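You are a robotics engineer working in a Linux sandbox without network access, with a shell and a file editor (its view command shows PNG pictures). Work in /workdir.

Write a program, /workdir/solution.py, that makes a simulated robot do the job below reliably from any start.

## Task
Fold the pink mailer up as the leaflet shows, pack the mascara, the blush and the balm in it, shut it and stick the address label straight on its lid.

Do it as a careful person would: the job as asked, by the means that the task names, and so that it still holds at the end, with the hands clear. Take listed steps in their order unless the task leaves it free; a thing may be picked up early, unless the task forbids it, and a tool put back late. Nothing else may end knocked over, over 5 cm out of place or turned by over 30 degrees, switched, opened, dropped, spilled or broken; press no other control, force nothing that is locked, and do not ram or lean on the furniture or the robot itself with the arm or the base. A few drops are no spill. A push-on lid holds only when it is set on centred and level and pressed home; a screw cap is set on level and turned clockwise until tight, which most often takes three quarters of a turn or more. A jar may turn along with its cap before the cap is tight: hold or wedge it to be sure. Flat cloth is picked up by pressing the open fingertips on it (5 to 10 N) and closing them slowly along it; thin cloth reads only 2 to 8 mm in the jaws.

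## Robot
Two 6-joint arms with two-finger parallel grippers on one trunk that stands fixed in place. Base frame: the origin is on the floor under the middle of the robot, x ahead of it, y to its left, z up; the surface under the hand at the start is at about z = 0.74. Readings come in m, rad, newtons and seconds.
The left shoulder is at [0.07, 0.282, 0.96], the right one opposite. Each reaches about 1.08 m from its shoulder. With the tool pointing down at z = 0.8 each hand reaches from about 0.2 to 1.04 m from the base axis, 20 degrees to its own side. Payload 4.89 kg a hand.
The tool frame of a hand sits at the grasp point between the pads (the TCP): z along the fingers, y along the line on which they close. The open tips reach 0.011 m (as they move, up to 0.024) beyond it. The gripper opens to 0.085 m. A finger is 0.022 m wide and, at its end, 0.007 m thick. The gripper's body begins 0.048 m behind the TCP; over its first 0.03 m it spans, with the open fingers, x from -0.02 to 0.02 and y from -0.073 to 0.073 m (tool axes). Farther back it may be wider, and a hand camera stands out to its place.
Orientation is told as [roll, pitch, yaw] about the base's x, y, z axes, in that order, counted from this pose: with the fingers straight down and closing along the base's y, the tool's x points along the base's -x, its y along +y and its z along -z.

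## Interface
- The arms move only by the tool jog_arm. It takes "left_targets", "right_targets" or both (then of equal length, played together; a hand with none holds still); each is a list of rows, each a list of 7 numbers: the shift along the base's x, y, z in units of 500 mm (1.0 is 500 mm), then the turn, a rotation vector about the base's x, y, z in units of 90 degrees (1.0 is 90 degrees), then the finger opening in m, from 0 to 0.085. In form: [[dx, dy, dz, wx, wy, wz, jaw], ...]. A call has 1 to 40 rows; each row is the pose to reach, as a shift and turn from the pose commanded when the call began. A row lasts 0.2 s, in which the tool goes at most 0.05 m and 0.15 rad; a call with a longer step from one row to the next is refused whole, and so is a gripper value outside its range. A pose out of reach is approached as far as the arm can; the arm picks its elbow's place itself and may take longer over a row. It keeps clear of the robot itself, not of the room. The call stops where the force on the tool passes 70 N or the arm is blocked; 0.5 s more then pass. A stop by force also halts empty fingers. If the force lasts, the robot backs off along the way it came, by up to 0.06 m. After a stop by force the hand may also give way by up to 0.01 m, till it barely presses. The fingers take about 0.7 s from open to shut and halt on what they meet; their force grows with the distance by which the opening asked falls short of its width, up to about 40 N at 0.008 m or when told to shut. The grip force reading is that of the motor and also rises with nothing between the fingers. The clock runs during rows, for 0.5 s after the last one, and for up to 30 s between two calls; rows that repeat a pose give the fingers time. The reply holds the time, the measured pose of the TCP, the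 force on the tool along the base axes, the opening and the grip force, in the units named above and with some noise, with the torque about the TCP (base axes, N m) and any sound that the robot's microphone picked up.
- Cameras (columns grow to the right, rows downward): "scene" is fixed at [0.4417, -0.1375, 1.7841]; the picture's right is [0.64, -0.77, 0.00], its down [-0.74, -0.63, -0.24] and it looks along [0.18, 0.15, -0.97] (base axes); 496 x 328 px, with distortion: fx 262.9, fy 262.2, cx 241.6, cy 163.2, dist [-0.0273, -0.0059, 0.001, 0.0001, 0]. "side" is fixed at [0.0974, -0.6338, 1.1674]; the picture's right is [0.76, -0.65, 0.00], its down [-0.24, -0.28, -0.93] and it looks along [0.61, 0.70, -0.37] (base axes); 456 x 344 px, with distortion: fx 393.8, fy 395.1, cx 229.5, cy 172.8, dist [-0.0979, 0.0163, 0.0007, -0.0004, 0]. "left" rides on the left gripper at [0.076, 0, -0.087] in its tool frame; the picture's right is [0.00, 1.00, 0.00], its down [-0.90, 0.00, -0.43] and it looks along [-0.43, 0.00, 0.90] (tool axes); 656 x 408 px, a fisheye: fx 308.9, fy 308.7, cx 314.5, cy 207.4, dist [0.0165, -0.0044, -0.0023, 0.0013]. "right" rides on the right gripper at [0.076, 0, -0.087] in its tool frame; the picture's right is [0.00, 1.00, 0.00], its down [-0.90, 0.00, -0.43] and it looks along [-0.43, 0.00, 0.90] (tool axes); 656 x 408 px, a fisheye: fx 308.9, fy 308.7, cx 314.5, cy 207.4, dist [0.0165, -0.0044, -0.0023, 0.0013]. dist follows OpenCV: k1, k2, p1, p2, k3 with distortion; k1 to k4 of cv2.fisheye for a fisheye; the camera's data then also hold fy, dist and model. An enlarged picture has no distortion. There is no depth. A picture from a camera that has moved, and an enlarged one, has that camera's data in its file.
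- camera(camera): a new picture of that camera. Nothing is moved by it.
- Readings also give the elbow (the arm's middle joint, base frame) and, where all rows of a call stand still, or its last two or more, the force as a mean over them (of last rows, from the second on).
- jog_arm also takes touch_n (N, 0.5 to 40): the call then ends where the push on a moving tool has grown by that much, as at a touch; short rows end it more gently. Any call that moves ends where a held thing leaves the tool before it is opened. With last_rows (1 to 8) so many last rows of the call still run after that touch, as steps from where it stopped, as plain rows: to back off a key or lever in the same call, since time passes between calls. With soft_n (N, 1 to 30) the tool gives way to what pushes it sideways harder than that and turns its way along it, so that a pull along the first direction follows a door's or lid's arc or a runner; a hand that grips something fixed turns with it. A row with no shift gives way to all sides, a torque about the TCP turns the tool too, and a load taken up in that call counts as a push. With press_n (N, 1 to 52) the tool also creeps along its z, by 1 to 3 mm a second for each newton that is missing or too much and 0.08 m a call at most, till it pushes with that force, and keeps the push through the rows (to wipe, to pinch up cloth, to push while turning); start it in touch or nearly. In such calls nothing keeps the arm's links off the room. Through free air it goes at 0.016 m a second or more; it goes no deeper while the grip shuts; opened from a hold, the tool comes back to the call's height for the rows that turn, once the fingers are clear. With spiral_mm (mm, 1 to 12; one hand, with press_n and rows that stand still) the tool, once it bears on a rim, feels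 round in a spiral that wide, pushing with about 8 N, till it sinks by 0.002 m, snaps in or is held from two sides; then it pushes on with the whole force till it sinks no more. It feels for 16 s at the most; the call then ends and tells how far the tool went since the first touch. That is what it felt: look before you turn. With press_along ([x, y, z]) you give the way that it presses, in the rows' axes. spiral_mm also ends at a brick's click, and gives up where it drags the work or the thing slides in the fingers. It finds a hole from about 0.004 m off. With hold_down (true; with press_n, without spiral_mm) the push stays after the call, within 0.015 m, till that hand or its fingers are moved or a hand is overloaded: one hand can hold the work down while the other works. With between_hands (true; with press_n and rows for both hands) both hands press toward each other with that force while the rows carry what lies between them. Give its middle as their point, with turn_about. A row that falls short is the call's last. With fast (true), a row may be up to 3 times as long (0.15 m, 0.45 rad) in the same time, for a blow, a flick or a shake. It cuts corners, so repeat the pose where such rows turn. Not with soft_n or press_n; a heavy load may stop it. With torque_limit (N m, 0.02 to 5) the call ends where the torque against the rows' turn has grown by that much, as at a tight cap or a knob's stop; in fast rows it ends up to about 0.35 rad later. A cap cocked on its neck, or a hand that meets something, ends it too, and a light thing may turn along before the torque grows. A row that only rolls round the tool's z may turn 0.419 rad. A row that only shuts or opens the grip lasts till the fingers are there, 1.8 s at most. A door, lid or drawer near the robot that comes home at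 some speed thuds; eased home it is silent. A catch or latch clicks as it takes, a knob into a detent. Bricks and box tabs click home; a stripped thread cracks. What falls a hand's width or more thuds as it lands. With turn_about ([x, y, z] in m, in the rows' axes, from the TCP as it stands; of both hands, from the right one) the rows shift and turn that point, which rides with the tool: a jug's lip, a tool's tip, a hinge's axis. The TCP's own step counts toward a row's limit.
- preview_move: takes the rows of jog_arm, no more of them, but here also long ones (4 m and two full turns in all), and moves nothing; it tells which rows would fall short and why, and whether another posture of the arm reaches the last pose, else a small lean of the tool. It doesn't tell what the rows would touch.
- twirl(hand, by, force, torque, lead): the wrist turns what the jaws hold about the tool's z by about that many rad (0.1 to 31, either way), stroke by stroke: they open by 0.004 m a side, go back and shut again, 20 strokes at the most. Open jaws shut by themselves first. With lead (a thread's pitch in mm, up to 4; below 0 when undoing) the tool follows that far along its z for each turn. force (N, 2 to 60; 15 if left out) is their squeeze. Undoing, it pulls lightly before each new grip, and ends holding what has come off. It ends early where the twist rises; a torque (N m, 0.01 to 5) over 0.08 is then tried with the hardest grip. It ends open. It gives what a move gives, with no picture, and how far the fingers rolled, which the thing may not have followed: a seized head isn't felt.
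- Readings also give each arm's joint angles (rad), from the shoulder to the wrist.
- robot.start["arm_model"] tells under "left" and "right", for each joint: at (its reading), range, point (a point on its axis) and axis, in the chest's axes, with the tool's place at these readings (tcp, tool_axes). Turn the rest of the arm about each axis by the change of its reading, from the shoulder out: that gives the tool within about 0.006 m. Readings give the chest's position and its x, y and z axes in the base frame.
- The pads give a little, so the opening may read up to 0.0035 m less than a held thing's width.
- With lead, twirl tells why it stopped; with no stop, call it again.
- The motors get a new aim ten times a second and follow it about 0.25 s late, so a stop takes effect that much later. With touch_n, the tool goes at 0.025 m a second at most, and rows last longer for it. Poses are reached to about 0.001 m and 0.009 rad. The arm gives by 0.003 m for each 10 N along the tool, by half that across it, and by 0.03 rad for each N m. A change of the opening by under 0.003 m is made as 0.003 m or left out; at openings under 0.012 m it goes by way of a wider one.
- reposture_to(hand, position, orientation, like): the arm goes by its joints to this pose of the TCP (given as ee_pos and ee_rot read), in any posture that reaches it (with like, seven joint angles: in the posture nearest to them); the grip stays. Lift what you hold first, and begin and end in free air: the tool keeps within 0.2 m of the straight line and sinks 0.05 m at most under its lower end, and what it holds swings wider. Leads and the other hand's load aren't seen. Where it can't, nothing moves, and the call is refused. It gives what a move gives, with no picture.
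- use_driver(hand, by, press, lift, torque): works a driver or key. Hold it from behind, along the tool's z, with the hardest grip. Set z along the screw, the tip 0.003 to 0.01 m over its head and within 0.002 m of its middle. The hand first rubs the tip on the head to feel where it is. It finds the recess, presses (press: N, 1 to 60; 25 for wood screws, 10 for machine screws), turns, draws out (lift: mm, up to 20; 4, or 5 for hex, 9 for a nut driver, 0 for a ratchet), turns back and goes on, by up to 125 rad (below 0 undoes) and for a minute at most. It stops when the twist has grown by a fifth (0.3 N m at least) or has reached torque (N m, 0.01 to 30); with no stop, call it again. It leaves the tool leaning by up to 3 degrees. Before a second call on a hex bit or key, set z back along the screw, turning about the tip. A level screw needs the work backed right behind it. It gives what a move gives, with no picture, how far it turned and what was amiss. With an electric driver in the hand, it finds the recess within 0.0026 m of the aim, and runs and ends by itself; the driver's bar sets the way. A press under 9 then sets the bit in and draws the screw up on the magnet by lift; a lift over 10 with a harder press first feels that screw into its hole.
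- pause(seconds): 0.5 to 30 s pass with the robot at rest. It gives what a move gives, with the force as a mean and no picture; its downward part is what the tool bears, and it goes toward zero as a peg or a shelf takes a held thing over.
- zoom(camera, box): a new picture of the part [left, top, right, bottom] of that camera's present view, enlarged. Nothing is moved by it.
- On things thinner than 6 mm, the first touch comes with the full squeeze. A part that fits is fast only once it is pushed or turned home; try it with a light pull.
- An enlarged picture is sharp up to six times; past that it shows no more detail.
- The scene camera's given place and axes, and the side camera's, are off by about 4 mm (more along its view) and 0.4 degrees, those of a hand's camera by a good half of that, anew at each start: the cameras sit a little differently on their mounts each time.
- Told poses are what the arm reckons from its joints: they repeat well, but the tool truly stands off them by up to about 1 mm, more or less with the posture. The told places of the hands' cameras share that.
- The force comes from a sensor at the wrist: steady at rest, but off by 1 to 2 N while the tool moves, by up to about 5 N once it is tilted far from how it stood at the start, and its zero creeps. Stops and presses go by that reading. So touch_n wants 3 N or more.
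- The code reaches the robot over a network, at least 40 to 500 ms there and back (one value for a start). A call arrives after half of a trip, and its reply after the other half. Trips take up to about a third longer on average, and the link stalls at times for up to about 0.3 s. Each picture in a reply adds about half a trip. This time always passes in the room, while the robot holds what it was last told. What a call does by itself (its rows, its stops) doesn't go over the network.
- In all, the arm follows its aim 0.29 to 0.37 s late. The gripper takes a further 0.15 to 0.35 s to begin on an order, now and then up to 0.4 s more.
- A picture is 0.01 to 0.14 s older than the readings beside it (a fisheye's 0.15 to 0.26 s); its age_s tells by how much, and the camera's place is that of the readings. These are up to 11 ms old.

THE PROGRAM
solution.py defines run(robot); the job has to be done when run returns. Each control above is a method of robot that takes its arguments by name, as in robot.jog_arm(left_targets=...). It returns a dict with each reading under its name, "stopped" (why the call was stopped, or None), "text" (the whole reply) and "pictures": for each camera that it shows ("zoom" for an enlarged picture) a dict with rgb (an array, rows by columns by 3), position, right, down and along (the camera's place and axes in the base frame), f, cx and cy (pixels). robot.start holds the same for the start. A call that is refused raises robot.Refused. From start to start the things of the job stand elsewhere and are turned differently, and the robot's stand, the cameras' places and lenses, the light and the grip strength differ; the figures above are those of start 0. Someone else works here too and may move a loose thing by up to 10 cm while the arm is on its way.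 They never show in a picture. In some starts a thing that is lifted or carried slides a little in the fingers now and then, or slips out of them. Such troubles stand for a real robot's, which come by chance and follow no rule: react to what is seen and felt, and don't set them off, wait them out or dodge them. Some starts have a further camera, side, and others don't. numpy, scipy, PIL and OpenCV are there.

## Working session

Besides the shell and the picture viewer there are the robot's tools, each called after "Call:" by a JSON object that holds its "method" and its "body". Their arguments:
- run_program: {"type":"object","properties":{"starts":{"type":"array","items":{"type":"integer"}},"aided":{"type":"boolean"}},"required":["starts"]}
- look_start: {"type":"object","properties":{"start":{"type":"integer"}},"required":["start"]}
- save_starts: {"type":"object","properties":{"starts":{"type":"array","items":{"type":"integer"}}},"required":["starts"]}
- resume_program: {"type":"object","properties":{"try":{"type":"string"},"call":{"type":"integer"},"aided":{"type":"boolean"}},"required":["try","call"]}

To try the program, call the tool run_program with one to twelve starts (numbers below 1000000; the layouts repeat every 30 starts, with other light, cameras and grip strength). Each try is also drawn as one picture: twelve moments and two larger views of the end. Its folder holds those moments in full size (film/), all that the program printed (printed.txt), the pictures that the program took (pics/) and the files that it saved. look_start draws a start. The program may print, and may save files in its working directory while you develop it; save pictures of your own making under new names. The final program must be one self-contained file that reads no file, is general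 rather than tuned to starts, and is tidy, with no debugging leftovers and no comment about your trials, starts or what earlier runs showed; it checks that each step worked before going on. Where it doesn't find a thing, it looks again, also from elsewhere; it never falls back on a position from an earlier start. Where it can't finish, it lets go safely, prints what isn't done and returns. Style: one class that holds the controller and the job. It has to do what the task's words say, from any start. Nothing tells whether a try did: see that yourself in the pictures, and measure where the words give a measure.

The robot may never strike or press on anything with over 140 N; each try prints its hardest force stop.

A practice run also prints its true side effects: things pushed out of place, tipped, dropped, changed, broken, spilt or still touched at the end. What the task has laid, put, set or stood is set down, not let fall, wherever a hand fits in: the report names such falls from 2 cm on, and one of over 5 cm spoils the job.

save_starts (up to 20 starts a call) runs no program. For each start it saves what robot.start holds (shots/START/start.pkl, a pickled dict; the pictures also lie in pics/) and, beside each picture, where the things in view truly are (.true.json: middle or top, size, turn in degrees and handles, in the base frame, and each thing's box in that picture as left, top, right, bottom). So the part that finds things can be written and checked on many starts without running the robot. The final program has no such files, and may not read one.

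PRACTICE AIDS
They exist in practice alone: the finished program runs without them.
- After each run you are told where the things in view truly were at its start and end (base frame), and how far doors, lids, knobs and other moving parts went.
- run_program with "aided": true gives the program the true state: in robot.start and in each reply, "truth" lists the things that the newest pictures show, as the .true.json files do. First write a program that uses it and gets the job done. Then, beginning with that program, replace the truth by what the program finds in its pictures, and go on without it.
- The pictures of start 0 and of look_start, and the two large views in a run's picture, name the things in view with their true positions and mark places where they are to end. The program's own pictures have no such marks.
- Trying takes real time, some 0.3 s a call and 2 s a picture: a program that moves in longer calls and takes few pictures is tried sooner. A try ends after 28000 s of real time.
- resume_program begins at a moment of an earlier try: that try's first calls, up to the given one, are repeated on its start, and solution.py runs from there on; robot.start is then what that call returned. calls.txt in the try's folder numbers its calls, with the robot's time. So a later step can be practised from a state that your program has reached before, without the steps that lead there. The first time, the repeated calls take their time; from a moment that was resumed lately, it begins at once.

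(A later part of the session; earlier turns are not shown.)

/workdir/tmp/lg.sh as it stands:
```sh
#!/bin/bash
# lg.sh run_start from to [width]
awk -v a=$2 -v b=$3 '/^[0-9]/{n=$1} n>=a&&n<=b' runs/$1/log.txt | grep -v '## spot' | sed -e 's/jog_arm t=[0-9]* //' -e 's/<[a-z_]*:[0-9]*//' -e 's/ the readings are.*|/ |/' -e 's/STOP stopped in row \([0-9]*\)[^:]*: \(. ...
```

Call:
{"method": "run_program", "body": {"starts": [3,13,14,19,25,29], "aided": true}}

```text
start 3: the program ran to its end; ended at 895 s after 393 calls; force stops 1, the hardest at 70 N; side effects: none; picture: runs/063_start3/film.png
truly, at the start (base frame, m): pink mailer middle [0.634, 0.009, 0.741], turned 116.0 degrees; mascara middle [0.621, 0.385, 0.749], turned 121.0 degrees; pink mailer inside top [0.63, 0.007, 0.743], turned 116.0 degrees; blush middle [0.484, 0.336, 0.748], turned -98.0 degrees; balm middle [0.516, -0.283, 0.748], turned -41.0 degrees; address label middle [0.807, -0.313, 0.815], turned -108.0 degrees; pink mailer left back ear middle [0.606, -0.146, 0.741], turned to 0.0 degrees (shut 90.0, open 0.0); pink mailer left inner wall middle [0.722, -0.176, 0.741], turned to 0.0 degrees (shut 90.0, open 0.0); pink mailer left wall top middle [0.707, -0.145, 0.741], turned to 0.0 degrees (shut 90.0, open 0.0); pink mailer left lid wing middle [0.516, -0.175, 0.741], turned to 0.0 degrees (shut 90.0, open 0.0); pink mailer left outer wall middle [0.692, -0.113, 0.741], turned to 0.0 degrees (shut 90.0, open 0.0); pink mailer back wall middle [0.549, -0.032, 0.741], turned to -0.0 degrees (shut 90.0, open 0.0); label feeder middle [0.841, -0.323, 0.777], turned -108.0 degrees; pink mailer left front ear middle [0.771, -0.067, 0.741], turned to -0.0 degrees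 (shut 90.0, open 0.0); pink mailer lid middle [0.467, -0.071, 0.741], turned to -0.0 degrees (shut 90.0, open 0.0); pink mailer right inner wall middle [0.545, 0.193, 0.741], turned to 0.0 degrees (shut 90.0, open 0.0)
truly, at the end (base frame, m): pink mailer middle [0.636, 0.018, 0.741], turned -91.0 degrees; mascara middle [0.639, 0.078, 0.752], turned 180.0 degrees; pink mailer inside top [0.64, 0.018, 0.743], turned -91.0 degrees; blush middle [0.643, 0.019, 0.751], turned 179.0 degrees; balm middle [0.618, -0.034, 0.751], turned -39.0 degrees; address label middle [0.637, 0.017, 0.804], turned -91.0 degrees; pink mailer lid middle [0.637, 0.018, 0.802], turned to 91.5 degrees (shut 90.0, open 0.0); pink mailer left wall top middle [0.637, 0.118, 0.805], turned to 84.0 degrees (shut 90.0, open 0.0); pink mailer left lid wing middle [0.637, 0.111, 0.779], turned to 89.0 degrees (shut 90.0, open 0.0); pink mailer front wall middle [0.574, 0.019, 0.773], turned to 89.3 degrees (shut 90.0, open 0.0); pink mailer tuck flap middle [0.577, 0.019, 0.772], turned to 88.1 degrees (shut 90.0, open 0.0); pink mailer right wall top middle [0.635, -0.082, 0.805], turned to 85.8 degrees (shut 90.0, open 0.0); pink mailer left inner wall middle [0.637, 0.115, 0.774], turned to 95.3 degrees (shut 90.0, open 0.0); pink mailer left front ear middle [0.602, 0.119, 0.772], turned to 89.5 degrees (shut 90.0, open 0.0); pink mailer left outer wall middle [0.637, 0.122, 0.773], turned to 89.6 degrees (shut 90.0, open 0.0); pink mailer left back ear middle [0.67, 0.118, 0.771], turned to 89.6 degrees (shut 90.0, open 0.0)
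truly, parts that move: pink mailer left back ear turns from 90 (shut) to 0 (open) degrees: 0 at the start, -0.8 to 138.7 on the way, 89.6 at the end; pink mailer left inner wall turns from 90 (shut) to 0 (open) degrees: 0 at the start, 0 to 109.8 on the way, 95.3 at the end; pink mailer left wall top turns from 90 (shut) to 0 (open) degrees: 0 at the start, -0.1 to 92.1 on the way, 84 at the end; pink mailer left lid wing turns from 90 (shut) to 0 (open) degrees: 0 at the start, 0 to 99.7 on the way, 89 at the end; pink mailer left outer wall turns from 90 (shut) to 0 (open) degrees: 0 at the start, 0 to 101.4 on the way, 89.6 at the end; pink mailer back wall turns from 90 (shut) to 0 (open) degrees: -0 at the start, -0.5 to 91.2 on the way, 90.7 at the end; pink mailer left front ear turns from 90 (shut) to 0 (open) degrees: -0 at the start, -0.4 to 138.3 on the way, 89.5 at the end; pink mailer lid turns from 90 (shut) to 0 (open) degrees: -0 at the start, -50.5 to 91.5 on the way, 91.5 at the end
Could not lock the left side wall: stopped in row 2 (left hand): the force on the tool passed its limit at 70 N (the readings are from after the stop); the commanded pose is now the measured one
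Could not pack the mascara: stopped in row 5 (left hand): the held thing left the tool; the commanded pose is now the measured one
calls 393 t=895 real 1198s M636,18,-91 Tflap=88 LWtop=84 LIwall=95 RWtop=86 RIwall=94

start 13: the program ran to its end; ended at 723 s after 313 calls; force stops 0; side effects: none; picture: runs/063_start13/film.png
truly, at the start (base frame, m): pink mailer middle [0.546, 0.097, 0.741], turned -108.0 degrees; mascara middle [0.74, 0.313, 0.749], turned 124.0 degrees; pink mailer inside top [0.55, 0.096, 0.743], turned -108.0 degrees; blush middle [0.475, 0.353, 0.748], turned 41.0 degrees; balm middle [0.487, -0.218, 0.748], turned -38.0 degrees; address label middle [0.58, -0.31, 0.815], turned -70.0 degrees; pink mailer left inner wall middle [0.61, 0.291, 0.741], turned to 0.0 degrees (shut 90.0, open 0.0); pink mailer left wall top middle [0.599, 0.258, 0.741], turned to 0.0 degrees (shut 90.0, open 0.0); pink mailer left outer wall middle [0.588, 0.225, 0.741], turned to 0.0 degrees (shut 90.0, open 0.0); label feeder middle [0.613, -0.298, 0.777], turned -70.0 degrees; pink mailer left back ear middle [0.673, 0.19, 0.741], turned to 0.0 degrees (shut 90.0, open 0.0); pink mailer right inner wall middle [0.483, -0.097, 0.741], turned to 0.0 degrees (shut 90.0, open 0.0); pink mailer right wall top middle [0.494, -0.065, 0.741], turned to 0.0 degrees (shut 90.0, open 0.0); pink mailer right back ear middle [0.594, -0.053, 0.741], turned to 0.0 degrees (shut 90.0, open 0.0); pink mailer right outer wall middle [0.504, -0.031, 0.741], turned to 0.0 degrees (shut 90.0, open 0.0); pink mailer left front ear middle [0.499, 0.247, 0.741], turned to -0.0 degrees (shut 90.0, open 0.0)
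truly, at the end (base frame, m): pink mailer middle [0.638, 0.047, 0.741], turned -90.0 degrees; mascara middle [0.642, 0.106, 0.752], turned 180.0 degrees; pink mailer inside top [0.642, 0.047, 0.743], turned -90.0 degrees; blush middle [0.645, 0.05, 0.751], turned -1.0 degrees; balm middle [0.621, -0.009, 0.751], turned -57.0 degrees; address label middle [0.58, -0.31, 0.815], turned -70.0 degrees; pink mailer right wall top middle [0.638, -0.053, 0.805], turned to 85.2 degrees (shut 90.0, open 0.0); pink mailer left wall top middle [0.638, 0.147, 0.805], turned to 84.9 degrees (shut 90.0, open 0.0); pink mailer right lid wing middle [0.638, -0.045, 0.779], turned to 89.0 degrees (shut 90.0, open 0.0); pink mailer left lid wing middle [0.638, 0.139, 0.779], turned to 89.0 degrees (shut 90.0, open 0.0); pink mailer lid middle [0.638, 0.047, 0.802], turned to 90.8 degrees (shut 90.0, open 0.0); pink mailer right back ear middle [0.671, -0.053, 0.771], turned to 89.6 degrees (shut 90.0, open 0.0); pink mailer left back ear middle [0.672, 0.147, 0.771], turned to 89.6 degrees (shut 90.0, open 0.0); pink mailer right inner wall middle [0.638, -0.049, 0.774], turned to 94.1 degrees (shut 90.0, open 0.0); pink mailer right outer wall middle [0.638, -0.056, 0.773], turned to 89.6 degrees (shut 90.0, open 0.0); pink mailer left inner wall middle [0.638, 0.143, 0.774], turned to 94.4 degrees (shut 90.0, open 0.0)
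truly, parts that move: pink mailer left inner wall turns from 90 (shut) to 0 (open) degrees: 0 at the start, 0 to 109.9 on the way, 94.4 at the end; pink mailer left wall top turns from 90 (shut) to 0 (open) degrees: 0 at the start, -0.1 to 98.8 on the way, 84.9 at the end; pink mailer left outer wall turns from 90 (shut) to 0 (open) degrees: 0 at the start, 0 to 102.2 on the way, 89.6 at the end; pink mailer left back ear turns from 90 (shut) to 0 (open) degrees: 0 at the start, -0.9 to 139.9 on the way, 89.6 at the end; pink mailer right inner wall turns from 90 (shut) to 0 (open) degrees: 0 at the start, 0 to 108.9 on the way, 94.1 at the end; pink mailer right wall top turns from 90 (shut) to 0 (open) degrees: 0 at the start, -0.1 to 99.5 on the way, 85.2 at the end; pink mailer right back ear turns from 90 (shut) to 0 (open) degrees: 0 at the start, -1 to 137.6 on the way, 89.6 at the end; pink mailer right outer wall turns from 90 (shut) to 0 (open) degrees: 0 at the start, 0 to 90.4 on the way, 89.6 at the end
Could not shut the lid: stopped in row 20 (right hand): the arm was blocked (forearm on something outside); the commanded pose is now the measured one
Could not shut the lid: stopped in row 20 (right hand): the arm was blocked (forearm on something outside); the commanded pose is now the measured one
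Giving up (no success in 3 tries). Not done: shut the lid; lay the label on the lid; press the label on
calls 313 t=722 real 906s M638,47,-90 LWtop=85 LIwall=94 RWtop=85 RIwall=94

start 14: the program ran to its end; ended at 823 s after 367 calls; force stops 0; side effects: none; picture: runs/063_start14/film.png
truly, at the start (base frame, m): pink mailer middle [0.658, 0.011, 0.741], turned -69.0 degrees; mascara middle [0.836, 0.354, 0.749], turned 80.0 degrees; pink mailer inside top [0.662, 0.013, 0.743], turned -69.0 degrees; blush middle [0.606, 0.342, 0.748], turned -39.0 degrees; balm middle [0.866, -0.134, 0.748], turned -162.0 degrees; address label middle [0.772, -0.293, 0.815], turned -107.0 degrees; pink mailer left inner wall middle [0.584, 0.202, 0.741], turned to 0.0 degrees (shut 90.0, open 0.0); pink mailer left wall top middle [0.597, 0.17, 0.741], turned to 0.0 degrees (shut 90.0, open 0.0); pink mailer left back ear middle [0.698, 0.163, 0.741], turned to 0.0 degrees (shut 90.0, open 0.0); pink mailer left outer wall middle [0.609, 0.137, 0.741], turned to 0.0 degrees (shut 90.0, open 0.0); pink mailer left lid wing middle [0.789, 0.186, 0.741], turned to 0.0 degrees (shut 90.0, open 0.0); pink mailer left front ear middle [0.527, 0.097, 0.741], turned to -0.0 degrees (shut 90.0, open 0.0); pink mailer right front ear middle [0.619, -0.141, 0.741], turned to -0.0 degrees (shut 90.0, open 0.0); pink mailer front wall middle [0.572, -0.022, 0.741], turned to 0.0 degrees (shut 90.0, open 0.0); pink mailer back wall middle [0.745, 0.045, 0.741], turned to -0.0 degrees (shut 90.0, open 0.0); pink mailer right outer wall middle [0.707, -0.114, 0.741], turned to 0.0 degrees (shut 90.0, open 0.0)
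truly, at the end (base frame, m): pink mailer middle [0.639, 0.02, 0.741], turned -91.0 degrees; mascara middle [0.642, 0.08, 0.752], turned -1.0 degrees; pink mailer inside top [0.643, 0.02, 0.743], turned -91.0 degrees; blush middle [0.646, 0.024, 0.751], turned -2.0 degrees; balm middle [0.62, -0.04, 0.751], turned -147.0 degrees; address label middle [0.639, 0.019, 0.804], turned -91.0 degrees; pink mailer lid middle [0.64, 0.02, 0.802], turned to 91.5 degrees (shut 90.0, open 0.0); pink mailer left wall top middle [0.64, 0.12, 0.805], turned to 85.2 degrees (shut 90.0, open 0.0); pink mailer left lid wing middle [0.641, 0.112, 0.779], turned to 89.0 degrees (shut 90.0, open 0.0); pink mailer front wall middle [0.578, 0.021, 0.773], turned to 89.3 degrees (shut 90.0, open 0.0); pink mailer tuck flap middle [0.581, 0.021, 0.772], turned to 88.1 degrees (shut 90.0, open 0.0); pink mailer right wall top middle [0.638, -0.08, 0.805], turned to 85.3 degrees (shut 90.0, open 0.0); pink mailer left inner wall middle [0.64, 0.116, 0.774], turned to 94.1 degrees (shut 90.0, open 0.0); pink mailer left front ear middle [0.606, 0.12, 0.772], turned to 89.5 degrees (shut 90.0, open 0.0); pink mailer left outer wall middle [0.64, 0.123, 0.773], turned to 89.6 degrees (shut 90.0, open 0.0); pink mailer left back ear middle [0.674, 0.12, 0.771], turned to 89.6 degrees (shut 90.0, open 0.0)
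truly, parts that move: pink mailer left inner wall turns from 90 (shut) to 0 (open) degrees: 0 at the start, 0 to 108.9 on the way, 94.1 at the end; pink mailer left wall top turns from 90 (shut) to 0 (open) degrees: 0 at the start, 0 to 92.9 on the way, 85.2 at the end; pink mailer left back ear turns from 90 (shut) to 0 (open) degrees: 0 at the start, -0.9 to 138.4 on the way, 89.6 at the end; pink mailer left outer wall turns from 90 (shut) to 0 (open) degrees: 0 at the start, 0 to 101.9 on the way, 89.6 at the end; pink mailer left lid wing turns from 90 (shut) to 0 (open) degrees: 0 at the start, 0 to 99.6 on the way, 89 at the end; pink mailer left front ear turns from 90 (shut) to 0 (open) degrees: -0 at the start, -0.5 to 140.5 on the way, 89.5 at the end; pink mailer right front ear turns from 90 (shut) to 0 (open) degrees: -0 at the start, -0.5 to 138.3 on the way, 89.5 at the end; pink mailer front wall turns from 90 (shut) to 0 (open) degrees: 0 at the start, 0 to 134.4 on the way, 89.3 at the end
Could not make room for the mailer: the balm is not in the fingers
calls 367 t=822 real 1049s M639,20,-91 Tflap=88 LWtop=85 LIwall=94 RWtop=85 RIwall=94

start 19: the program ran to its end; ended at 782 s after 317 calls; force stops 0; side effects: gv box right side is still touched; picture: runs/063_start19/film.png
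truly, at the start (base frame, m): pink mailer middle [0.576, 0.08, 0.741], turned -110.0 degrees; mascara middle [0.752, 0.288, 0.749], turned -107.0 degrees; pink mailer inside top [0.58, 0.078, 0.743], turned -110.0 degrees; blush middle [0.836, 0.269, 0.748], turned -91.0 degrees; balm middle [0.534, -0.28, 0.748], turned 15.0 degrees; address label middle [0.686, -0.251, 0.815], turned -110.0 degrees; pink mailer left inner wall middle [0.648, 0.271, 0.741], turned to 0.0 degrees (shut 90.0, open 0.0); pink mailer right inner wall middle [0.505, -0.112, 0.741], turned to 0.0 degrees (shut 90.0, open 0.0); pink mailer left wall top middle [0.636, 0.239, 0.741], turned to 0.0 degrees (shut 90.0, open 0.0); pink mailer right wall top middle [0.517, -0.08, 0.741], turned to 0.0 degrees (shut 90.0, open 0.0); pink mailer left front ear middle [0.535, 0.231, 0.741], turned to -0.0 degrees (shut 90.0, open 0.0); pink mailer right outer wall middle [0.529, -0.047, 0.741], turned to 0.0 degrees (shut 90.0, open 0.0); pink mailer right back ear middle [0.618, -0.072, 0.741], turned to 0.0 degrees (shut 90.0, open 0.0); pink mailer left outer wall middle [0.624, 0.206, 0.741], turned to 0.0 degrees (shut 90.0, open 0.0); label feeder middle [0.719, -0.263, 0.777], turned -110.0 degrees; pink mailer right front ear middle [0.446, -0.008, 0.741], turned to -0.0 degrees (shut 90.0, open 0.0)
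truly, at the end (base frame, m): pink mailer middle [0.632, 0.08, 0.741], turned -91.0 degrees; mascara middle [0.636, 0.141, 0.752], turned 179.0 degrees; pink mailer inside top [0.636, 0.08, 0.743], turned -91.0 degrees; blush middle [0.639, 0.087, 0.751], turned -3.0 degrees; balm middle [0.615, 0.025, 0.751], turned 14.0 degrees; address label middle [0.686, -0.251, 0.815], turned -110.0 degrees; pink mailer right front ear middle [0.597, -0.019, 0.772], turned to 89.5 degrees (shut 90.0, open 0.0); pink mailer right wall top middle [0.631, -0.02, 0.805], turned to 85.9 degrees (shut 90.0, open 0.0); pink mailer left front ear middle [0.599, 0.181, 0.772], turned to 89.5 degrees (shut 90.0, open 0.0); pink mailer left wall top middle [0.634, 0.18, 0.805], turned to 82.2 degrees (shut 90.0, open 0.0); pink mailer right outer wall middle [0.631, -0.023, 0.773], turned to 89.6 degrees (shut 90.0, open 0.0); pink mailer right lid wing middle [0.631, -0.012, 0.779], turned to 89.0 degrees (shut 90.0, open 0.0); pink mailer right inner wall middle [0.631, -0.016, 0.774], turned to 93.4 degrees (shut 90.0, open 0.0); pink mailer left outer wall middle [0.634, 0.184, 0.773], turned to 89.6 degrees (shut 90.0, open 0.0); pink mailer left lid wing middle [0.634, 0.173, 0.779], turned to 89.0 degrees (shut 90.0, open 0.0); pink mailer left inner wall middle [0.634, 0.177, 0.774], turned to 97.1 degrees (shut 90.0, open 0.0)
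truly, parts that move: pink mailer left inner wall turns from 90 (shut) to 0 (open) degrees: 0 at the start, 0 to 112.7 on the way, 97.1 at the end; pink mailer right inner wall turns from 90 (shut) to 0 (open) degrees: 0 at the start, 0 to 105.9 on the way, 93.4 at the end; pink mailer left wall top turns from 90 (shut) to 0 (open) degrees: 0 at the start, 0 to 83.8 on the way, 82.2 at the end; pink mailer right wall top turns from 90 (shut) to 0 (open) degrees: 0 at the start, 0 to 99.4 on the way, 85.9 at the end; pink mailer left front ear turns from 90 (shut) to 0 (open) degrees: -0 at the start, -0.7 to 140.2 on the way, 89.5 at the end; pink mailer right outer wall turns from 90 (shut) to 0 (open) degrees: 0 at the start, 0 to 90.4 on the way, 89.6 at the end; pink mailer right back ear turns from 90 (shut) to 0 (open) degrees: 0 at the start, -0.8 to 135.1 on the way, 89.6 at the end; pink mailer left outer wall turns from 90 (shut) to 0 (open) degrees: 0 at the start, 0 to 101.7 on the way, 89.6 at the end
Could not make room for the mailer: stopped in row 9 (left hand): the held thing left the tool; the commanded pose is now the measured one
Could not shut the lid: a pose was out of reach
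Giving up (a pose was out of reach). Not done: shut the lid; lay the label on the lid; press the label on
calls 317 t=782 real 974s M632,80,-91 LWtop=82 LIwall=97 RWtop=86 RIwall=93

start 25: the program ran to its end; ended at 745 s after 354 calls; force stops 0; side effects: none; picture: runs/063_start25/film.png
truly, at the start (base frame, m): pink mailer middle [0.625, 0.084, 0.741], turned -151.0 degrees; mascara middle [0.763, 0.361, 0.749], turned -84.0 degrees; pink mailer inside top [0.627, 0.08, 0.743], turned -151.0 degrees; blush middle [0.465, 0.253, 0.748], turned -10.0 degrees; balm middle [0.513, -0.349, 0.748], turned 111.0 degrees; address label middle [0.743, -0.282, 0.815], turned -74.0 degrees; label feeder middle [0.776, -0.272, 0.777], turned -74.0 degrees; pink mailer tuck flap middle [0.758, -0.154, 0.741], turned to -0.0 degrees (shut 90.0, open 0.0); pink mailer left front ear middle [0.692, 0.226, 0.741], turned to -0.0 degrees (shut 90.0, open 0.0); pink mailer right lid wing middle [0.615, -0.134, 0.741], turned to 0.0 degrees (shut 90.0, open 0.0); pink mailer lid middle [0.715, -0.078, 0.741], turned to -0.0 degrees (shut 90.0, open 0.0); pink mailer front wall middle [0.58, 0.165, 0.741], turned to 0.0 degrees (shut 90.0, open 0.0); pink mailer left wall top middle [0.774, 0.166, 0.741], turned to 0.0 degrees (shut 90.0, open 0.0); pink mailer left outer wall middle [0.743, 0.149, 0.741], turned to 0.0 degrees (shut 90.0, open 0.0); pink mailer left inner wall middle [0.804, 0.183, 0.741], turned to 0.0 degrees (shut 90.0, open 0.0); pink mailer left lid wing middle [0.816, -0.022, 0.741], turned to 0.0 degrees (shut 90.0, open 0.0)
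truly, at the end (base frame, m): pink mailer middle [0.638, 0.017, 0.741], turned -90.0 degrees; mascara middle [0.639, 0.076, 0.752], turned 0.0 degrees; pink mailer inside top [0.642, 0.017, 0.743], turned -90.0 degrees; blush middle [0.643, 0.018, 0.751], turned -1.0 degrees; balm middle [0.617, -0.039, 0.751], turned 112.0 degrees; address label middle [0.637, 0.016, 0.804], turned -90.0 degrees; pink mailer lid middle [0.639, 0.017, 0.802], turned to 91.5 degrees (shut 90.0, open 0.0); pink mailer left wall top middle [0.638, 0.117, 0.805], turned to 87.8 degrees (shut 90.0, open 0.0); pink mailer left lid wing middle [0.639, 0.109, 0.779], turned to 89.0 degrees (shut 90.0, open 0.0); pink mailer front wall middle [0.576, 0.017, 0.773], turned to 89.3 degrees (shut 90.0, open 0.0); pink mailer tuck flap middle [0.579, 0.017, 0.772], turned to 88.1 degrees (shut 90.0, open 0.0); pink mailer right wall top middle [0.638, -0.083, 0.805], turned to 89.9 degrees (shut 90.0, open 0.0); pink mailer left inner wall middle [0.638, 0.113, 0.774], turned to 91.5 degrees (shut 90.0, open 0.0); pink mailer left front ear middle [0.604, 0.117, 0.772], turned to 89.5 degrees (shut 90.0, open 0.0); pink mailer left outer wall middle [0.638, 0.12, 0.773], turned to 89.6 degrees (shut 90.0, open 0.0); pink mailer left back ear middle [0.672, 0.117, 0.771], turned to 89.5 degrees (shut 90.0, open 0.0)
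truly, parts that move: pink mailer tuck flap turns from 90 (shut) to 0 (open) degrees: -0 at the start, -0 to 126.5 on the way, 88.1 at the end; pink mailer left front ear turns from 90 (shut) to 0 (open) degrees: -0 at the start, -0.4 to 142.2 on the way, 89.5 at the end; pink mailer right lid wing turns from 90 (shut) to 0 (open) degrees: 0 at the start, 0 to 99.4 on the way, 89 at the end; pink mailer lid turns from 90 (shut) to 0 (open) degrees: -0 at the start, -50.7 to 91.5 on the way, 91.5 at the end; pink mailer front wall turns from 90 (shut) to 0 (open) degrees: 0 at the start, 0 to 134.3 on the way, 89.3 at the end; pink mailer left wall top turns from 90 (shut) to 0 (open) degrees: 0 at the start, -0.1 to 98.6 on the way, 87.8 at the end; pink mailer left outer wall turns from 90 (shut) to 0 (open) degrees: 0 at the start, 0 to 102.2 on the way, 89.6 at the end; pink mailer left inner wall turns from 90 (shut) to 0 (open) degrees: 0 at the start, 0 to 109.4 on the way, 91.5 at the end
calls 354 t=745 real 999s M638,17,-90 Tflap=88 LWtop=88

start 29: the program ran to its end; ended at 699 s after 257 calls; force stops 0; side effects: none; picture: runs/063_start29/film.png
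truly, at the start (base frame, m): pink mailer middle [0.695, 0.011, 0.741], turned -137.0 degrees; mascara middle [0.613, 0.328, 0.749], turned -71.0 degrees; pink mailer inside top [0.697, 0.008, 0.743], turned -137.0 degrees; blush middle [0.798, 0.27, 0.748], turned -41.0 degrees; balm middle [0.628, -0.225, 0.748], turned -116.0 degrees; address label middle [0.739, -0.312, 0.815], turned -97.0 degrees; pink mailer right inner wall middle [0.546, -0.13, 0.741], turned to 0.0 degrees (shut 90.0, open 0.0); pink mailer right wall top middle [0.571, -0.106, 0.741], turned to 0.0 degrees (shut 90.0, open 0.0); pink mailer right outer wall middle [0.597, -0.082, 0.741], turned to 0.0 degrees (shut 90.0, open 0.0); pink mailer right back ear middle [0.665, -0.143, 0.741], turned to 0.0 degrees (shut 90.0, open 0.0); pink mailer right front ear middle [0.539, -0.01, 0.741], turned to -0.0 degrees (shut 90.0, open 0.0); pink mailer right lid wing middle [0.738, -0.203, 0.741], turned to 0.0 degrees (shut 90.0, open 0.0); pink mailer back wall middle [0.759, -0.057, 0.741], turned to -0.0 degrees (shut 90.0, open 0.0); pink mailer front wall middle [0.631, 0.078, 0.741], turned to 0.0 degrees (shut 90.0, open 0.0); label feeder middle [0.774, -0.317, 0.777], turned -97.0 degrees; pink mailer left front ear middle [0.724, 0.165, 0.741], turned to -0.0 degrees (shut 90.0, open 0.0)
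truly, at the end (base frame, m): pink mailer middle [0.526, 0.007, 0.741], turned -81.0 degrees; mascara middle [0.62, 0.35, 0.749], turned -71.0 degrees; pink mailer inside top [0.53, 0.008, 0.743], turned -81.0 degrees; blush middle [0.799, 0.29, 0.748], turned -42.0 degrees; balm middle [0.619, -0.27, 0.748], turned -115.0 degrees; address label middle [0.739, -0.312, 0.815], turned -97.0 degrees; pink mailer tuck flap middle [0.671, 0.03, 0.934], turned to 1.2 degrees (shut 90.0, open 0.0); pink mailer left lid wing middle [0.613, 0.137, 0.858], turned to 16.6 degrees (shut 90.0, open 0.0); pink mailer right lid wing middle [0.654, -0.09, 0.855], turned to -0.9 degrees (shut 90.0, open 0.0); pink mailer lid middle [0.636, 0.024, 0.854], turned to -0.8 degrees (shut 90.0, open 0.0); pink mailer left inner wall middle [0.508, 0.123, 0.807], turned to 58.4 degrees (shut 90.0, open 0.0); pink mailer right back ear middle [0.592, -0.092, 0.78], turned to 71.6 degrees (shut 90.0, open 0.0); pink mailer right inner wall middle [0.555, -0.18, 0.793], turned to 1.1 degrees (shut 90.0, open 0.0); pink mailer left back ear middle [0.558, 0.122, 0.78], turned to 72.5 degrees (shut 90.0, open 0.0); pink mailer left wall top middle [0.503, 0.152, 0.791], turned to 50.6 degrees (shut 90.0, open 0.0); pink mailer right wall top middle [0.551, -0.152, 0.775], turned to 1.0 degrees (shut 90.0, open 0.0)
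truly, parts that move: pink mailer right inner wall turns from 90 (shut) to 0 (open) degrees: 0 at the start, 0 to 1.4 on the way, 1.1 at the end; pink mailer right wall top turns from 90 (shut) to 0 (open) degrees: 0 at the start, 0 to 1.3 on the way, 1 at the end; pink mailer right outer wall turns from 90 (shut) to 0 (open) degrees: 0 at the start, 0 to 40.4 on the way, 29.2 at the end; pink mailer right back ear turns from 90 (shut) to 0 (open) degrees: 0 at the start, -0.9 to 136.3 on the way, 71.6 at the end; pink mailer right front ear turns from 90 (shut) to 0 (open) degrees: -0 at the start, -0.1 to 138.6 on the way, 72.8 at the end; pink mailer right lid wing turns from 90 (shut) to 0 (open) degrees: 0 at the start, -0.9 to 0.1 on the way, -0.9 at the end; pink mailer back wall turns from 90 (shut) to 0 (open) degrees: -0 at the start, -0.4 to 87.9 on the way, 81.4 at the end; pink mailer front wall turns from 90 (shut) to 0 (open) degrees: 0 at the start, 0 to 134.1 on the way, 70.2 at the end
Could not lock the left side wall: the tabs did not click home
Could not lock the left side wall: the inner wall does not roll in
Could not lock the left side wall: the inner wall does not roll in
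Giving up (no success in 3 tries). Not done: lock the left side wall; lock the right side wall; crease the tuck flap; pack the blush; pack the mascara; pack the balm; shut the lid; lay the label on the lid; press the label on
calls 257 t=697 real 898s M526,7,-81 Fwall=70 Bwall=81 LFear=74 LBear=72 LLwing=17 LOwall=47 LWtop=51 LIwall=58 RFear=73 RBear=72 ROwall=29
```

```bash
cd /workdir; grep -n "STEP" runs/063_start13/log.txt | tail -6; tmp/lg.sh 063_start13 275 320 210
```

```text
233:## STEP pack the blush call 233
250:## STEP pack the mascara call 248
267:## STEP pack the balm call 263
283:## STEP shut the lid call 277
299:## STEP shut the lid call 293
309:## STEP shut the lid call 303
275 view_mailer:493 L[-115,50,290] F[0,0,0] w84.8 R[115,50,290] F[0,-1,0] w85.1 | M639,50,-90 lid=-23 Tflap=66 LLg17 LWt85 LIw94 RWt85 RIw94
## look share 0.98 at [639.5, 49.4, -90.2] err 0.5,-0.6,-0.2 lid -23/-23 Tflap 66/66 LLwing 17/17
## STEP shut the lid call 277
278 make_way:279 L[-241,-1,303] F[1,0,0] w84.8 R[240,0,304] F[-1,-1,0] w85.1 | M639,50,-90 lid=-23 Tflap=66 LLg17 LWt85 LIw94 RWt85 RIw94
279 shut_lid:1039 L[-124,81,135] F[0,1,1] w50.0 R[126,90,131] F[-1,-2,0] w50.4 | M639,50,-90 lid=-23 Tflap=66 LLg17 LWt85 LIw94 RWt85 RIw94
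280 shut_lid:1042 L[-124,81,135] F[1,1,0] w2.9 R[126,90,131] F[-1,-2,0] w2.9 | M639,50,-90 lid=-23 Tflap=66 LLg17 LWt85 LIw94 RWt85 RIw94
281 shut_lid:1046 L[-86,60,144] F[3,0,0] w3.2 R[87,60,145] F[-1,-1,2] w3.2 | M640,48,-90 lid=-24 Tflap=66 LLg99 LWt85 LIw94 RLg100 RWt85 RIw94
282 shut_lid:1048 L[-87,-8,104] F[6,2,1] w3.2 R[87,-9,103] F[-4,-1,-3] w3.2 | M642,49,-90 lid=-24 Tflap=66 LLg99 LWt85 LIw94 RLg99 RWt85 RIw94
283 shut_lid:1050 R[90,-8,103] F[0,-1,-3] w16.0 | M642,51,-90 lid=-24 Tflap=66 LLg100 LWt85 LIw94 RLg87 RWt85 RIw94
284 shut_lid:1051 R[25,-16,144] F[0,0,2] w60.5 | M642,50,-90 lid=36 Tflap=65 LLg99 LWt85 LIw94 RLg87 RWt85 RIw94
285 shut_lid:1054 L[-89,-8,103] F[2,0,-1] w16.0 | M641,50,-91 lid=35 Tflap=66 LLg88 LWt85 LIw94 RLg86 RWt85 RIw94
286 shut_lid:1055 L[-189,-80,170] F[2,0,0] w16.0 | M636,49,-88 lid=33 Tflap=71 LLg86 LWt85 LIw94 RLg86 RWt85 RIw94
287 shut_lid:1056 R[26,-37,84] F[1,-1,3] w45.5 | M641,47,-90 lid=68 Tflap=104 LWt85 LIw94 RWt85 RIw94
288 shut_lid:1059 R[25,-50,84] F[-1,1,2] w65.2 | M639,47,-90 lid=71 Tflap=103 LWt85 LIw94 RWt85 RIw94
289 shut_lid:1060 R[25,-55,64] F[1,-1,4] w64.8 | M638,47,-90 LWt85 LIw94 RWt85 RIw94
290 rise:273 L[-189,-80,269] F[1,0,0] w16.0 R[25,-55,273] F[-1,-1,-1] w64.4 | M638,47,-90 LWt85 LIw94 RWt85 RIw94
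291 view_mailer:493 L[-115,50,290] F[0,-1,1] w85.1 R[115,50,290] F[-1,-1,0] w85.1 | M638,47,-90 LWt85 LIw94 RWt85 RIw94
## look share 0.99 at [638.5, 46.4, -90.1] err 0.5,-0.6,-0.1 lid 97/91 Tflap 55/89
## STEP shut the lid call 293
294 make_way:279 L[-243,-1,303] F[1,0,0] w85.1 R[236,0,304] F[-1,-1,0] w85.1 | M638,47,-90 LWt85 LIw94 RWt85 RIw94
295 shut_lid:1039 L[-148,-22,86] F[2,1,0] w50.4 R[151,-25,101] F[0,0,-3] w50.4 STOP20 the arm was blocked | M638,47,-90 LWt85 LIw94 RWt85 RIw94
296 grip:254 R[152,-28,102] F[0,0,-3] w64.4 | M638,47,-90 LWt85 LIw94 RWt85 RIw94
297 back_off:288 R[170,-93,122] F[0,0,-3] w64.4 | M638,47,-90 LWt85 LIw94 RWt85 RIw94
298 grip:254 L[-149,-25,87] F[2,1,0] w64.4 R[170,-92,122] F[0,0,-3] w64.4 | M638,47,-90 LWt85 LIw94 RWt85 RIw94
299 back_off:288 L[-166,-88,106] F[2,1,-1] w64.4 R[170,-93,122] F[0,-1,-3] w64.4 | M638,47,-90 LWt85 LIw94 RWt85 RIw94
300 rise:273 L[-167,-89,284] F[2,1,-1] w64.4 R[169,-93,285] F[0,-1,-3] w64.4 | M638,47,-90 LWt85 LIw94 RWt85 RIw94
301 view_mailer:493 L[-116,49,289] F[1,0,1] w85.1 R[115,50,290] F[0,-1,0] w85.1 | M638,47,-90 LWt85 LIw94 RWt85 RIw94
## look share 0.99 at [638.4, 46.7, -90.2] err 0.4,-0.3,-0.2 lid 95/91 Tflap 61/89
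## STEP shut the lid call 303
304 make_way:279 L[-243,-1,303] F[1,0,0] w85.1 R[237,0,303] F[-1,-1,0] w85.1 | M638,47,-90 LWt85 LIw94 RWt85 RIw94
305 shut_lid:1039 L[-146,-25,85] F[3,1,0] w50.4 R[147,-28,104] F[1,0,-3] w50.4 STOP20 the arm was blocked | M638,47,-90 LWt85 LIw94 RWt85 RIw94
306 grip:254 R[148,-31,105] F[1,0,-3] w64.4 | M638,47,-90 LWt85 LIw94 RWt85 RIw94
307 back_off:288 R[166,-96,123] F[0,0,-3] w64.4 | M638,47,-90 LWt85 LIw94 RWt85 RIw94
308 grip:254 L[-147,-28,86] F[3,0,0] w64.4 | M638,47,-90 LWt85 LIw94 RWt85 RIw94
309 back_off:288 L[-163,-88,104] F[2,1,-1] w64.4 left hand out of reach, approached as far as the arm can: row 5 (row 5: joint 4 at its end (1 is at the shoulder); short by 0.005 m and 0.0 rad) | M638,47,-90 LW
310 rise:273 L[-163,-88,286] F[2,1,-1] w64.4 R[166,-96,286] F[0,0,-3] w64.4 | M638,47,-90 LWt85 LIw94 RWt85 RIw94
311 view_mailer:493 L[-114,49,290] F[1,0,0] w85.1 R[115,50,290] F[0,-1,0] w85.1 | M638,47,-90 LWt85 LIw94 RWt85 RIw94
## look share 0.98 at [638.3, 46.6, -90.2] err 0.3,-0.4,-0.2 lid 89/91 Tflap 70/89
```

```bash
cd /workdir && grep -n "STEP" runs/063_start19/log.txt | tail -3; tmp/lg.sh 063_start19 298 320 210; echo; grep "STEP" runs/063_start29/log.txt | tail -4
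```

```text
291:## STEP pack the balm call 281
307:## STEP shut the lid call 295
323:## STEP shut the lid call 311
298 shut_lid:1042 L[-125,82,134] F[1,0,2] w3.2 R[126,92,130] F[-2,0,2] w2.7 | M640,78,-90 lid=-25 Tflap=67 LLg17 LWt82 LIw97 RWt86 RIw93
299 shut_lid:1046 L[-86,62,144] F[3,-1,1] w3.2 R[87,62,144] F[-5,0,1] w3.2 | M641,79,-90 lid=-25 Tflap=67 LLg99 LWt82 LIw97 RLg99 RWt86 RIw93
300 shut_lid:1048 L[-86,-8,103] F[1,0,-2] w3.2 R[87,-8,103] F[-6,-2,1] w3.2 | M642,79,-91 lid=-25 Tflap=67 LLg99 LWt82 LIw97 RLg99 RWt86 RIw93
301 shut_lid:1050 L[-87,-8,103] F[-4,0,0] w2.7 R[90,-8,102] F[-3,-2,-1] w15.9 | M642,81,-90 lid=-25 Tflap=67 LLg100 LWt82 LIw97 RLg86 RWt86 RIw93
302 shut_lid:1051 L[-87,-8,102] F[-3,-1,-2] w2.7 R[25,-16,143] F[-1,1,3] w60.8 | M642,80,-90 lid=35 Tflap=67 LLg100 LWt82 LIw97 RLg86 RWt86 RIw93
303 shut_lid:1054 L[-90,-8,102] F[-4,0,-1] w15.9 | M641,80,-90 lid=35 Tflap=68 LLg88 LWt82 LIw97 RLg86 RWt86 RIw93
304 shut_lid:1055 L[-191,-80,170] F[-1,0,-1] w15.9 | M636,79,-88 lid=33 Tflap=74 LLg86 LWt82 LIw97 RLg86 RWt86 RIw93
305 shut_lid:1056 R[26,-36,82] F[-2,0,2] w45.6 | M635,78,-90 lid=67 Tflap=114 LLg86 LWt82 LIw97 RWt86 RIw93
306 shut_lid:1059 R[25,-50,84] F[-2,-1,2] w64.5 | M633,78,-90 lid=70 Tflap=103 LWt82 LIw97 RWt86 RIw93
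307 shut_lid:1060 R[25,-55,63] F[-1,-1,5] w64.5 | M632,78,-90 LWt82 LIw97 RWt86 RIw93
308 rise:273 L[-190,-80,269] F[-1,-1,-1] w15.9 R[25,-54,272] F[-1,-1,-1] w64.0 | M632,78,-90 LWt82 LIw97 RWt86 RIw93
309 view_mailer:493 L[-115,50,290] F[0,0,-1] w84.8 R[116,50,290] F[-1,-1,0] w84.8 | M632,78,-90 LWt82 LIw97 RWt86 RIw93
## look share 0.98 at [633.6, 78.6, -90.4] err 1.6,0.6,-0.4 lid 82/91 Tflap 79/89 LWtop 90/82 LIwall 90/97
## STEP shut the lid call 311
312 make_way:279 L[-242,-2,303] F[1,0,-1] w84.8 R[239,2,302] F[-1,0,-1] w84.8 | M632,78,-90 LWt82 LIw97 RWt86 RIw93
313 shut_lid:1039 L[-136,-43,84] F[-3,0,-1] w50.0 R[132,-47,78] F[0,4,18] w49.7 left hand out of reach, approached as far as the arm can: row 19 (row 19: joint 4 at its end (1 is at the shoulder); short by 0.01
314 grip:254 L[-137,-46,85] F[-3,0,0] w64.0 R[132,-47,77] F[0,4,18] w49.7 | M632,80,-91 LWt82 LIw97 RWt86 RIw93
315 back_off:288 L[-137,-51,87] F[-2,0,-1] w64.0 R[132,-47,77] F[0,3,19] w49.7 left hand out of reach, approached as far as the arm can: row 1 (row 1: joint 4 at its end (1 is at the shoulder); short by 0.009 m
316 grip:254 L[-138,-55,88] F[-2,0,-1] w78.0 R[132,-47,77] F[-1,4,19] w49.7 | M632,80,-91 LWt82 LIw97 RWt86 RIw93
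317 back_off:288 L[-138,-60,90] F[-2,0,0] w78.0 R[132,-47,77] F[0,3,19] w49.7 left hand out of reach, approached as far as the arm can: row 1 (row 1: joint 4 at its end (1 is at the shoulder); short by 0.009 m 

## STEP raise the right flap call 165
## STEP lock the left side wall call 175
## STEP lock the left side wall call 220
## STEP lock the left side wall call 239
```

```bash
cd /workdir && tmp/lg.sh 063_start29 186 238 230
```

```text
186 make_way:279 L[-240,-2,302] F[0,0,0] w84.8 R[240,1,304] F[1,0,0] w85.3 | M543,19,-90 Fw60 Bw58 LFe74 LBe72 LLg17 LOw38 RFe72 RBe71 ROw38
187 hold_down:259 R[31,-5,10] F[0,0,1] w0.0 | M543,19,-90 Fw60 Bw58 LFe74 LBe72 LLg17 LOw38 RFe72 RBe71 ROw38
188 hold_down:260 R[30,-4,7] F[2,-7,27] w0.0 | M543,19,-90 Fw60 Bw58 LFe74 LBe72 LLg17 LOw38 RFe72 RBe71 ROw38
189 lock_side:918 L[-92,20,85] F[-1,0,6] w64.5 R[30,-4,7] F[2,-6,24] w0.0 | M543,19,-90 Fw60 Bw58 LFe115 LBe113 LLg17 LOw102 LWt29 LIw30 RFe72 RBe71 ROw38
190 let_go:265 L[-92,20,84] F[-1,-2,5] w64.5 R[30,-5,41] F[0,0,0] w0.0 | M544,19,-90 Fw60 Bw58 LFe114 LBe113 LLg17 LOw101 LWt28 LIw33 RFe72 RBe71 ROw38
191 lock_side:921 L[-92,20,84] F[-1,-1,5] w64.5 R[30,-5,111] F[0,-1,0] w0.0 | M544,19,-90 Fw60 Bw58 LFe114 LBe113 LLg17 LOw101 LWt28 LIw34 RFe72 RBe71 ROw38
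192 draw_walls_upright:906 L[-92,20,84] F[-1,-1,5] w64.5 R[119,6,80] F[1,0,1] w81.9 | M544,19,-90 Fw60 Bw58 LFe114 LBe113 LLg17 LOw101 LWt28 LIw34 RFe72 RBe71 ROw38
193 draw_walls_upright:907 L[-93,20,83] F[-2,0,3] w64.7 R[101,1,52] F[2,0,8] w28.9 | M544,19,-90 Fw60 Bw58 LLg17 LWt40 LIw35 RFe93 ROw38
194 lock_side:925 L[-79,20,42] F[0,0,3] w52.0 R[100,1,51] F[1,0,7] w28.9 | M544,19,-90 Fw60 Bw58 LLg17 LWt70 LIw56 RFe93 ROw38
195 lock_side:925 L[-92,20,17] F[1,-1,2] w24.4 R[100,1,52] F[1,-1,8] w28.9 | M544,16,-90 Fw60 Bw58 LLg17 LWt71 LIw96 RFe94 RBe92 ROw38
196 lock_side:925 L[-99,20,18] F[3,-1,1] w9.1 R[100,1,52] F[0,0,7] w28.9 | M544,19,-90 Fw60 Bw58 LLg17 LWt69 LIw111 ROw38
197 grip:254 L[-99,20,18] F[3,0,1] w9.1 R[100,1,52] F[0,-1,7] w28.9 | M544,19,-90 Fw60 Bw58 LLg17 LWt69 LIw111 ROw38
198 seat_tabs:939 L[-100,21,14] F[1,0,13] w9.1 R[100,1,52] F[0,0,7] w28.9 | M545,19,-90 Fw60 Bw58 LLg17 LWt69 LIw111 ROw38
199 grip:254 L[-99,21,15] F[1,0,2] w14.0 R[100,1,52] F[1,0,7] w28.9 | M545,19,-90 Fw60 Bw58 LLg17 LWt67 LIw110 ROw38
200 grip:254 L[-99,21,15] F[0,0,1] w9.1 R[100,1,52] F[1,0,7] w28.9 | M545,19,-90 Fw60 Bw58 LLg17 LWt67 LIw113 ROw38
201 seat_tabs:939 L[-99,20,10] F[-2,-2,31] w9.1 R[100,1,52] F[1,0,6] w28.9 | M545,19,-90 Fw60 Bw58 LLg17 LWt69 LIw111 ROw38
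202 grip:254 L[-99,20,11] F[0,0,3] w13.5 R[100,1,52] F[0,0,7] w28.9 | M545,19,-90 Fw60 Bw58 LLg17 LWt68 LIw110 ROw38
203 grip:254 L[-100,20,11] F[-1,0,4] w9.1 R[100,1,52] F[1,0,7] w28.9 | M545,19,-90 Fw60 Bw58 LLg17 LWt68 LIw112 ROw38
204 seat_tabs:939 L[-99,20,10] F[0,-1,37] w9.1 R[100,1,52] F[0,0,6] w28.9 | M545,19,-90 Fw60 Bw58 LLg17 LWt70 LIw110 ROw38
205 grip:254 L[-99,19,10] F[0,0,3] w13.5 R[100,1,52] F[1,0,7] w28.9 | M544,19,-90 Fw60 Bw58 LLg17 LWt68 LIw110 ROw38
206 grip:254 L[-100,19,10] F[0,0,4] w9.1 R[100,1,52] F[1,0,7] w28.9 | M544,19,-90 Fw60 Bw58 LLg17 LWt69 LIw111 RBe88 ROw38
207 seat_tabs:945 L[-100,19,11] F[1,-1,1] w13.5 R[100,1,52] F[1,0,7] w28.9 | M544,19,-90 Fw60 Bw58 LLg17 LWt68 LIw111 RBe88 ROw38
208 seat_tabs:946 L[-99,20,10] F[0,-1,4] w13.5 R[101,1,52] F[1,0,3] w28.3 STOP4 the force on the too| M544,19,-90 Fw60 Bw58 LLg17 LWt69 LIw109 RBe88 ROw38
209 seat_tabs:947 L[-101,20,21] F[1,0,1] w13.5 R[101,1,53] F[1,-1,5] w28.3 | M544,23,-90 tilt2 Fw60 Bw58 LLg17 LWt66 LIw109 RFe87 RBe85 ROw38
210 grip:254 L[-101,18,24] F[1,0,1] w49.9 R[100,1,53] F[-1,-1,5] w28.1 | M544,22,-90 tilt1 Fw60 Bw58 LLg17 LOw88 LWt57 LIw98 RFe87 RBe85 ROw38
211 seat_tabs:949 L[-171,-31,162] F[0,0,0] w49.7 R[100,1,53] F[0,-1,6] w28.1 | M544,23,-90 Bw85 LLg17 LOw88 LWt57 LIw67 RFe86 RBe83 ROw37
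212 let_go:265 R[100,1,96] F[1,0,0] w27.6 | M544,23,-90 Fw70 Bw85 LLg17 LOw88 LWt40 LIw66 RFe73 RBe72 ROw37
213 grip:254 L[-171,-30,165] F[0,0,0] w63.7 | M544,23,-90 Fw70 Bw85 LLg17 LOw88 LWt40 LIw66 RFe73 RBe72 ROw37
214 back_off:288 L[-171,-31,235] F[0,0,0] w63.7 | M544,23,-90 Fw70 Bw67 LLg17 LOw88 LWt40 LIw66 RFe73 RBe72 ROw37
215 grip:254 R[100,1,98] F[1,0,0] w41.6 | M544,23,-90 Fw70 Bw67 LLg17 LOw88 LWt40 LIw66 RFe73 RBe72 ROw37
216 back_off:288 R[101,-5,167] F[1,-1,0] w41.6 | M544,23,-90 Fw70 Bw67 LLg17 LOw88 LWt40 LIw66 RFe73 RBe72 ROw37
217 rise:273 L[-171,-31,273] F[0,0,0] w63.7 R[100,-5,269] F[0,0,0] w41.6 | M544,23,-90 Fw70 Bw67 LLg17 LOw88 LWt40 LIw66 RFe73 RBe72 ROw37
218 view_mailer:493 L[-115,50,290] F[0,-1,0] w85.3 R[115,51,290] F[0,0,0] w84.8 | M544,23,-90 Fw70 Bw67 LBe73 LLg17 LOw88 LWt40 LIw66 RFe73 RBe72 ROw37
## look share 0.93 at [542.7, 23.6, -89.8] err -1.3,0.6,0.2 Fwall 69/70 Bwall 67/67 LFear 76/90 LBear 69/73 LLwing 16/17 LOwall 57/88 LWtop 26/40 LIwall 90/66 RFear 72/73 RBear 66/72 ROwall 38/37
## STEP lock the left side wall call 220
221 make_way:279 L[-236,1,303] F[0,0,0] w85.3 R[243,0,303] F[0,-1,1] w84.8 | M544,23,-90 Fw70 Bw67 LFe75 LBe73 LLg17 LOw57 LWt40 LIw66 RFe73 RBe72 ROw37
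222 hold_down:259 R[29,-4,10] F[0,0,0] w0.0 | M544,23,-90 Fw70 Bw67 LFe75 LBe73 LLg17 LOw57 LWt40 LIw66 RFe73 RBe72 ROw37
223 hold_down:260 R[30,-4,6] F[0,-3,24] w0.0 | M544,23,-90 Fw70 Bw66 LFe75 LBe73 LLg17 LOw57 LWt40 LIw66 RFe73 RBe72 ROw37
224 lock_side:918 L[-92,20,83] F[-1,0,2] w63.7 R[30,-4,6] F[0,-3,24] w0.0 | M544,23,-90 Fw70 Bw66 LFe75 LBe73 LLg17 LOw57 LWt40 LIw66 RFe73 RBe72 ROw37
225 let_go:265 R[29,-5,41] F[0,0,0] w0.0 | M543,22,-90 Fw70 Bw66 LFe75 LBe73 LLg17 LOw57 LWt40 LIw66 RFe73 RBe72 ROw37
226 lock_side:921 R[30,-5,111] F[0,-1,0] w0.0 | M543,22,-90 Fw70 Bw66 LFe75 LBe73 LLg17 LOw57 LWt40 LIw66 RFe73 RBe72 ROw37
227 draw_walls_upright:906 R[120,-5,79] F[1,-1,1] w81.9 | M543,22,-90 Fw70 Bw66 LFe75 LBe73 LLg17 LOw57 LWt40 LIw66 RFe73 RBe72 ROw37
228 draw_walls_upright:907 R[101,1,51] F[1,-1,7] w27.6 | M544,23,-90 Fw70 Bw66 LFe88 LBe82 LLg17 LOw50 LWt40 LIw66 RFe94 ROw31
229 lock_side:925 L[-79,21,46] F[-2,3,10] w55.9 R[101,1,51] F[1,-1,6] w27.6 | M541,22,-88 Fw70 Bw66 LBe116 LLg17 LOw70 LWt45 LIw72 RFe94 RBe82 ROw26
230 lock_side:925 L[-81,22,43] F[-2,-2,8] w48.4 R[101,1,52] F[0,-1,4] w27.3 STOP5 the held thing left | M541,22,-88 Fw70 Bw66 LFe88 LBe87 LLg17 LOw64 LWt48 LIw70 RFe94 RBe81 ROw29
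231 lock_side:925 L[-95,22,33] F[-10,4,41] w50.4 R[101,1,52] F[0,-1,4] w26.8 | M541,21,-88 Fw70 Bw66 LFe87 LBe85 LLg17 LOw50 LWt86 LIw30 RFe94 RBe81 ROw30
232 grip:254 L[-95,22,33] F[-12,3,41] w50.7 R[101,1,55] F[1,-1,4] w42.1 | M540,20,-88 Fw70 Bw66 LFe85 LBe85 LLg17 LOw49 LWt86 LIw30 RFe95 RBe81 ROw29
233 back_off:288 L[-95,22,33] F[-12,2,40] w50.7 R[101,-5,123] F[0,0,0] w40.8 | M540,20,-88 Fw70 Bw88 LFe85 LBe85 LLg17 LOw48 LWt86 LIw30 RFe81 RBe80 ROw29
234 grip:254 L[-95,19,41] F[-1,-1,5] w69.9 | M544,15,-87 Fw70 Bw80 LFe76 LBe76 LLg17 LOw42 LWt57 LIw59 RFe73 RBe72 ROw29
235 back_off:288 L[-92,-17,80] F[0,0,1] w65.3 | M534,12,-85 Fw70 Bw80 LFe74 LBe72 LLg17 LOw45 LWt51 LIw59 RFe73 RBe72 ROw29
236 rise:273 L[-93,-18,275] F[0,0,1] w65.3 R[101,-5,267] F[0,-1,0] w40.8 | M534,12,-85 Fw70 Bw80 LFe74 LBe72 LLg17 LOw45 LWt51 LIw59 RFe73 RBe72 ROw29
237 view_mailer:493 L[-115,50,290] F[0,0,0] w85.3 R[116,50,289] F[1,-1,0] w85.3 | M534,12,-85 Fw70 Bw80 LFe74 LBe72 LLg17 LOw45 LWt51 LIw59 RFe73 RBe72 ROw29
## look share 0.90 at [533.7, 13.6, -85.0] err -0.3,1.6,-0.0 Fwall 69/70 Bwall 66/80 LFear 75/74 LBear 69/72 LLwing 17/17 LOwall 45/45 LWtop 58/51 LIwall 90/59 RFear 74/73 RBear 63/72 ROwall 30/29
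## STEP lock the left side wall call 239
```

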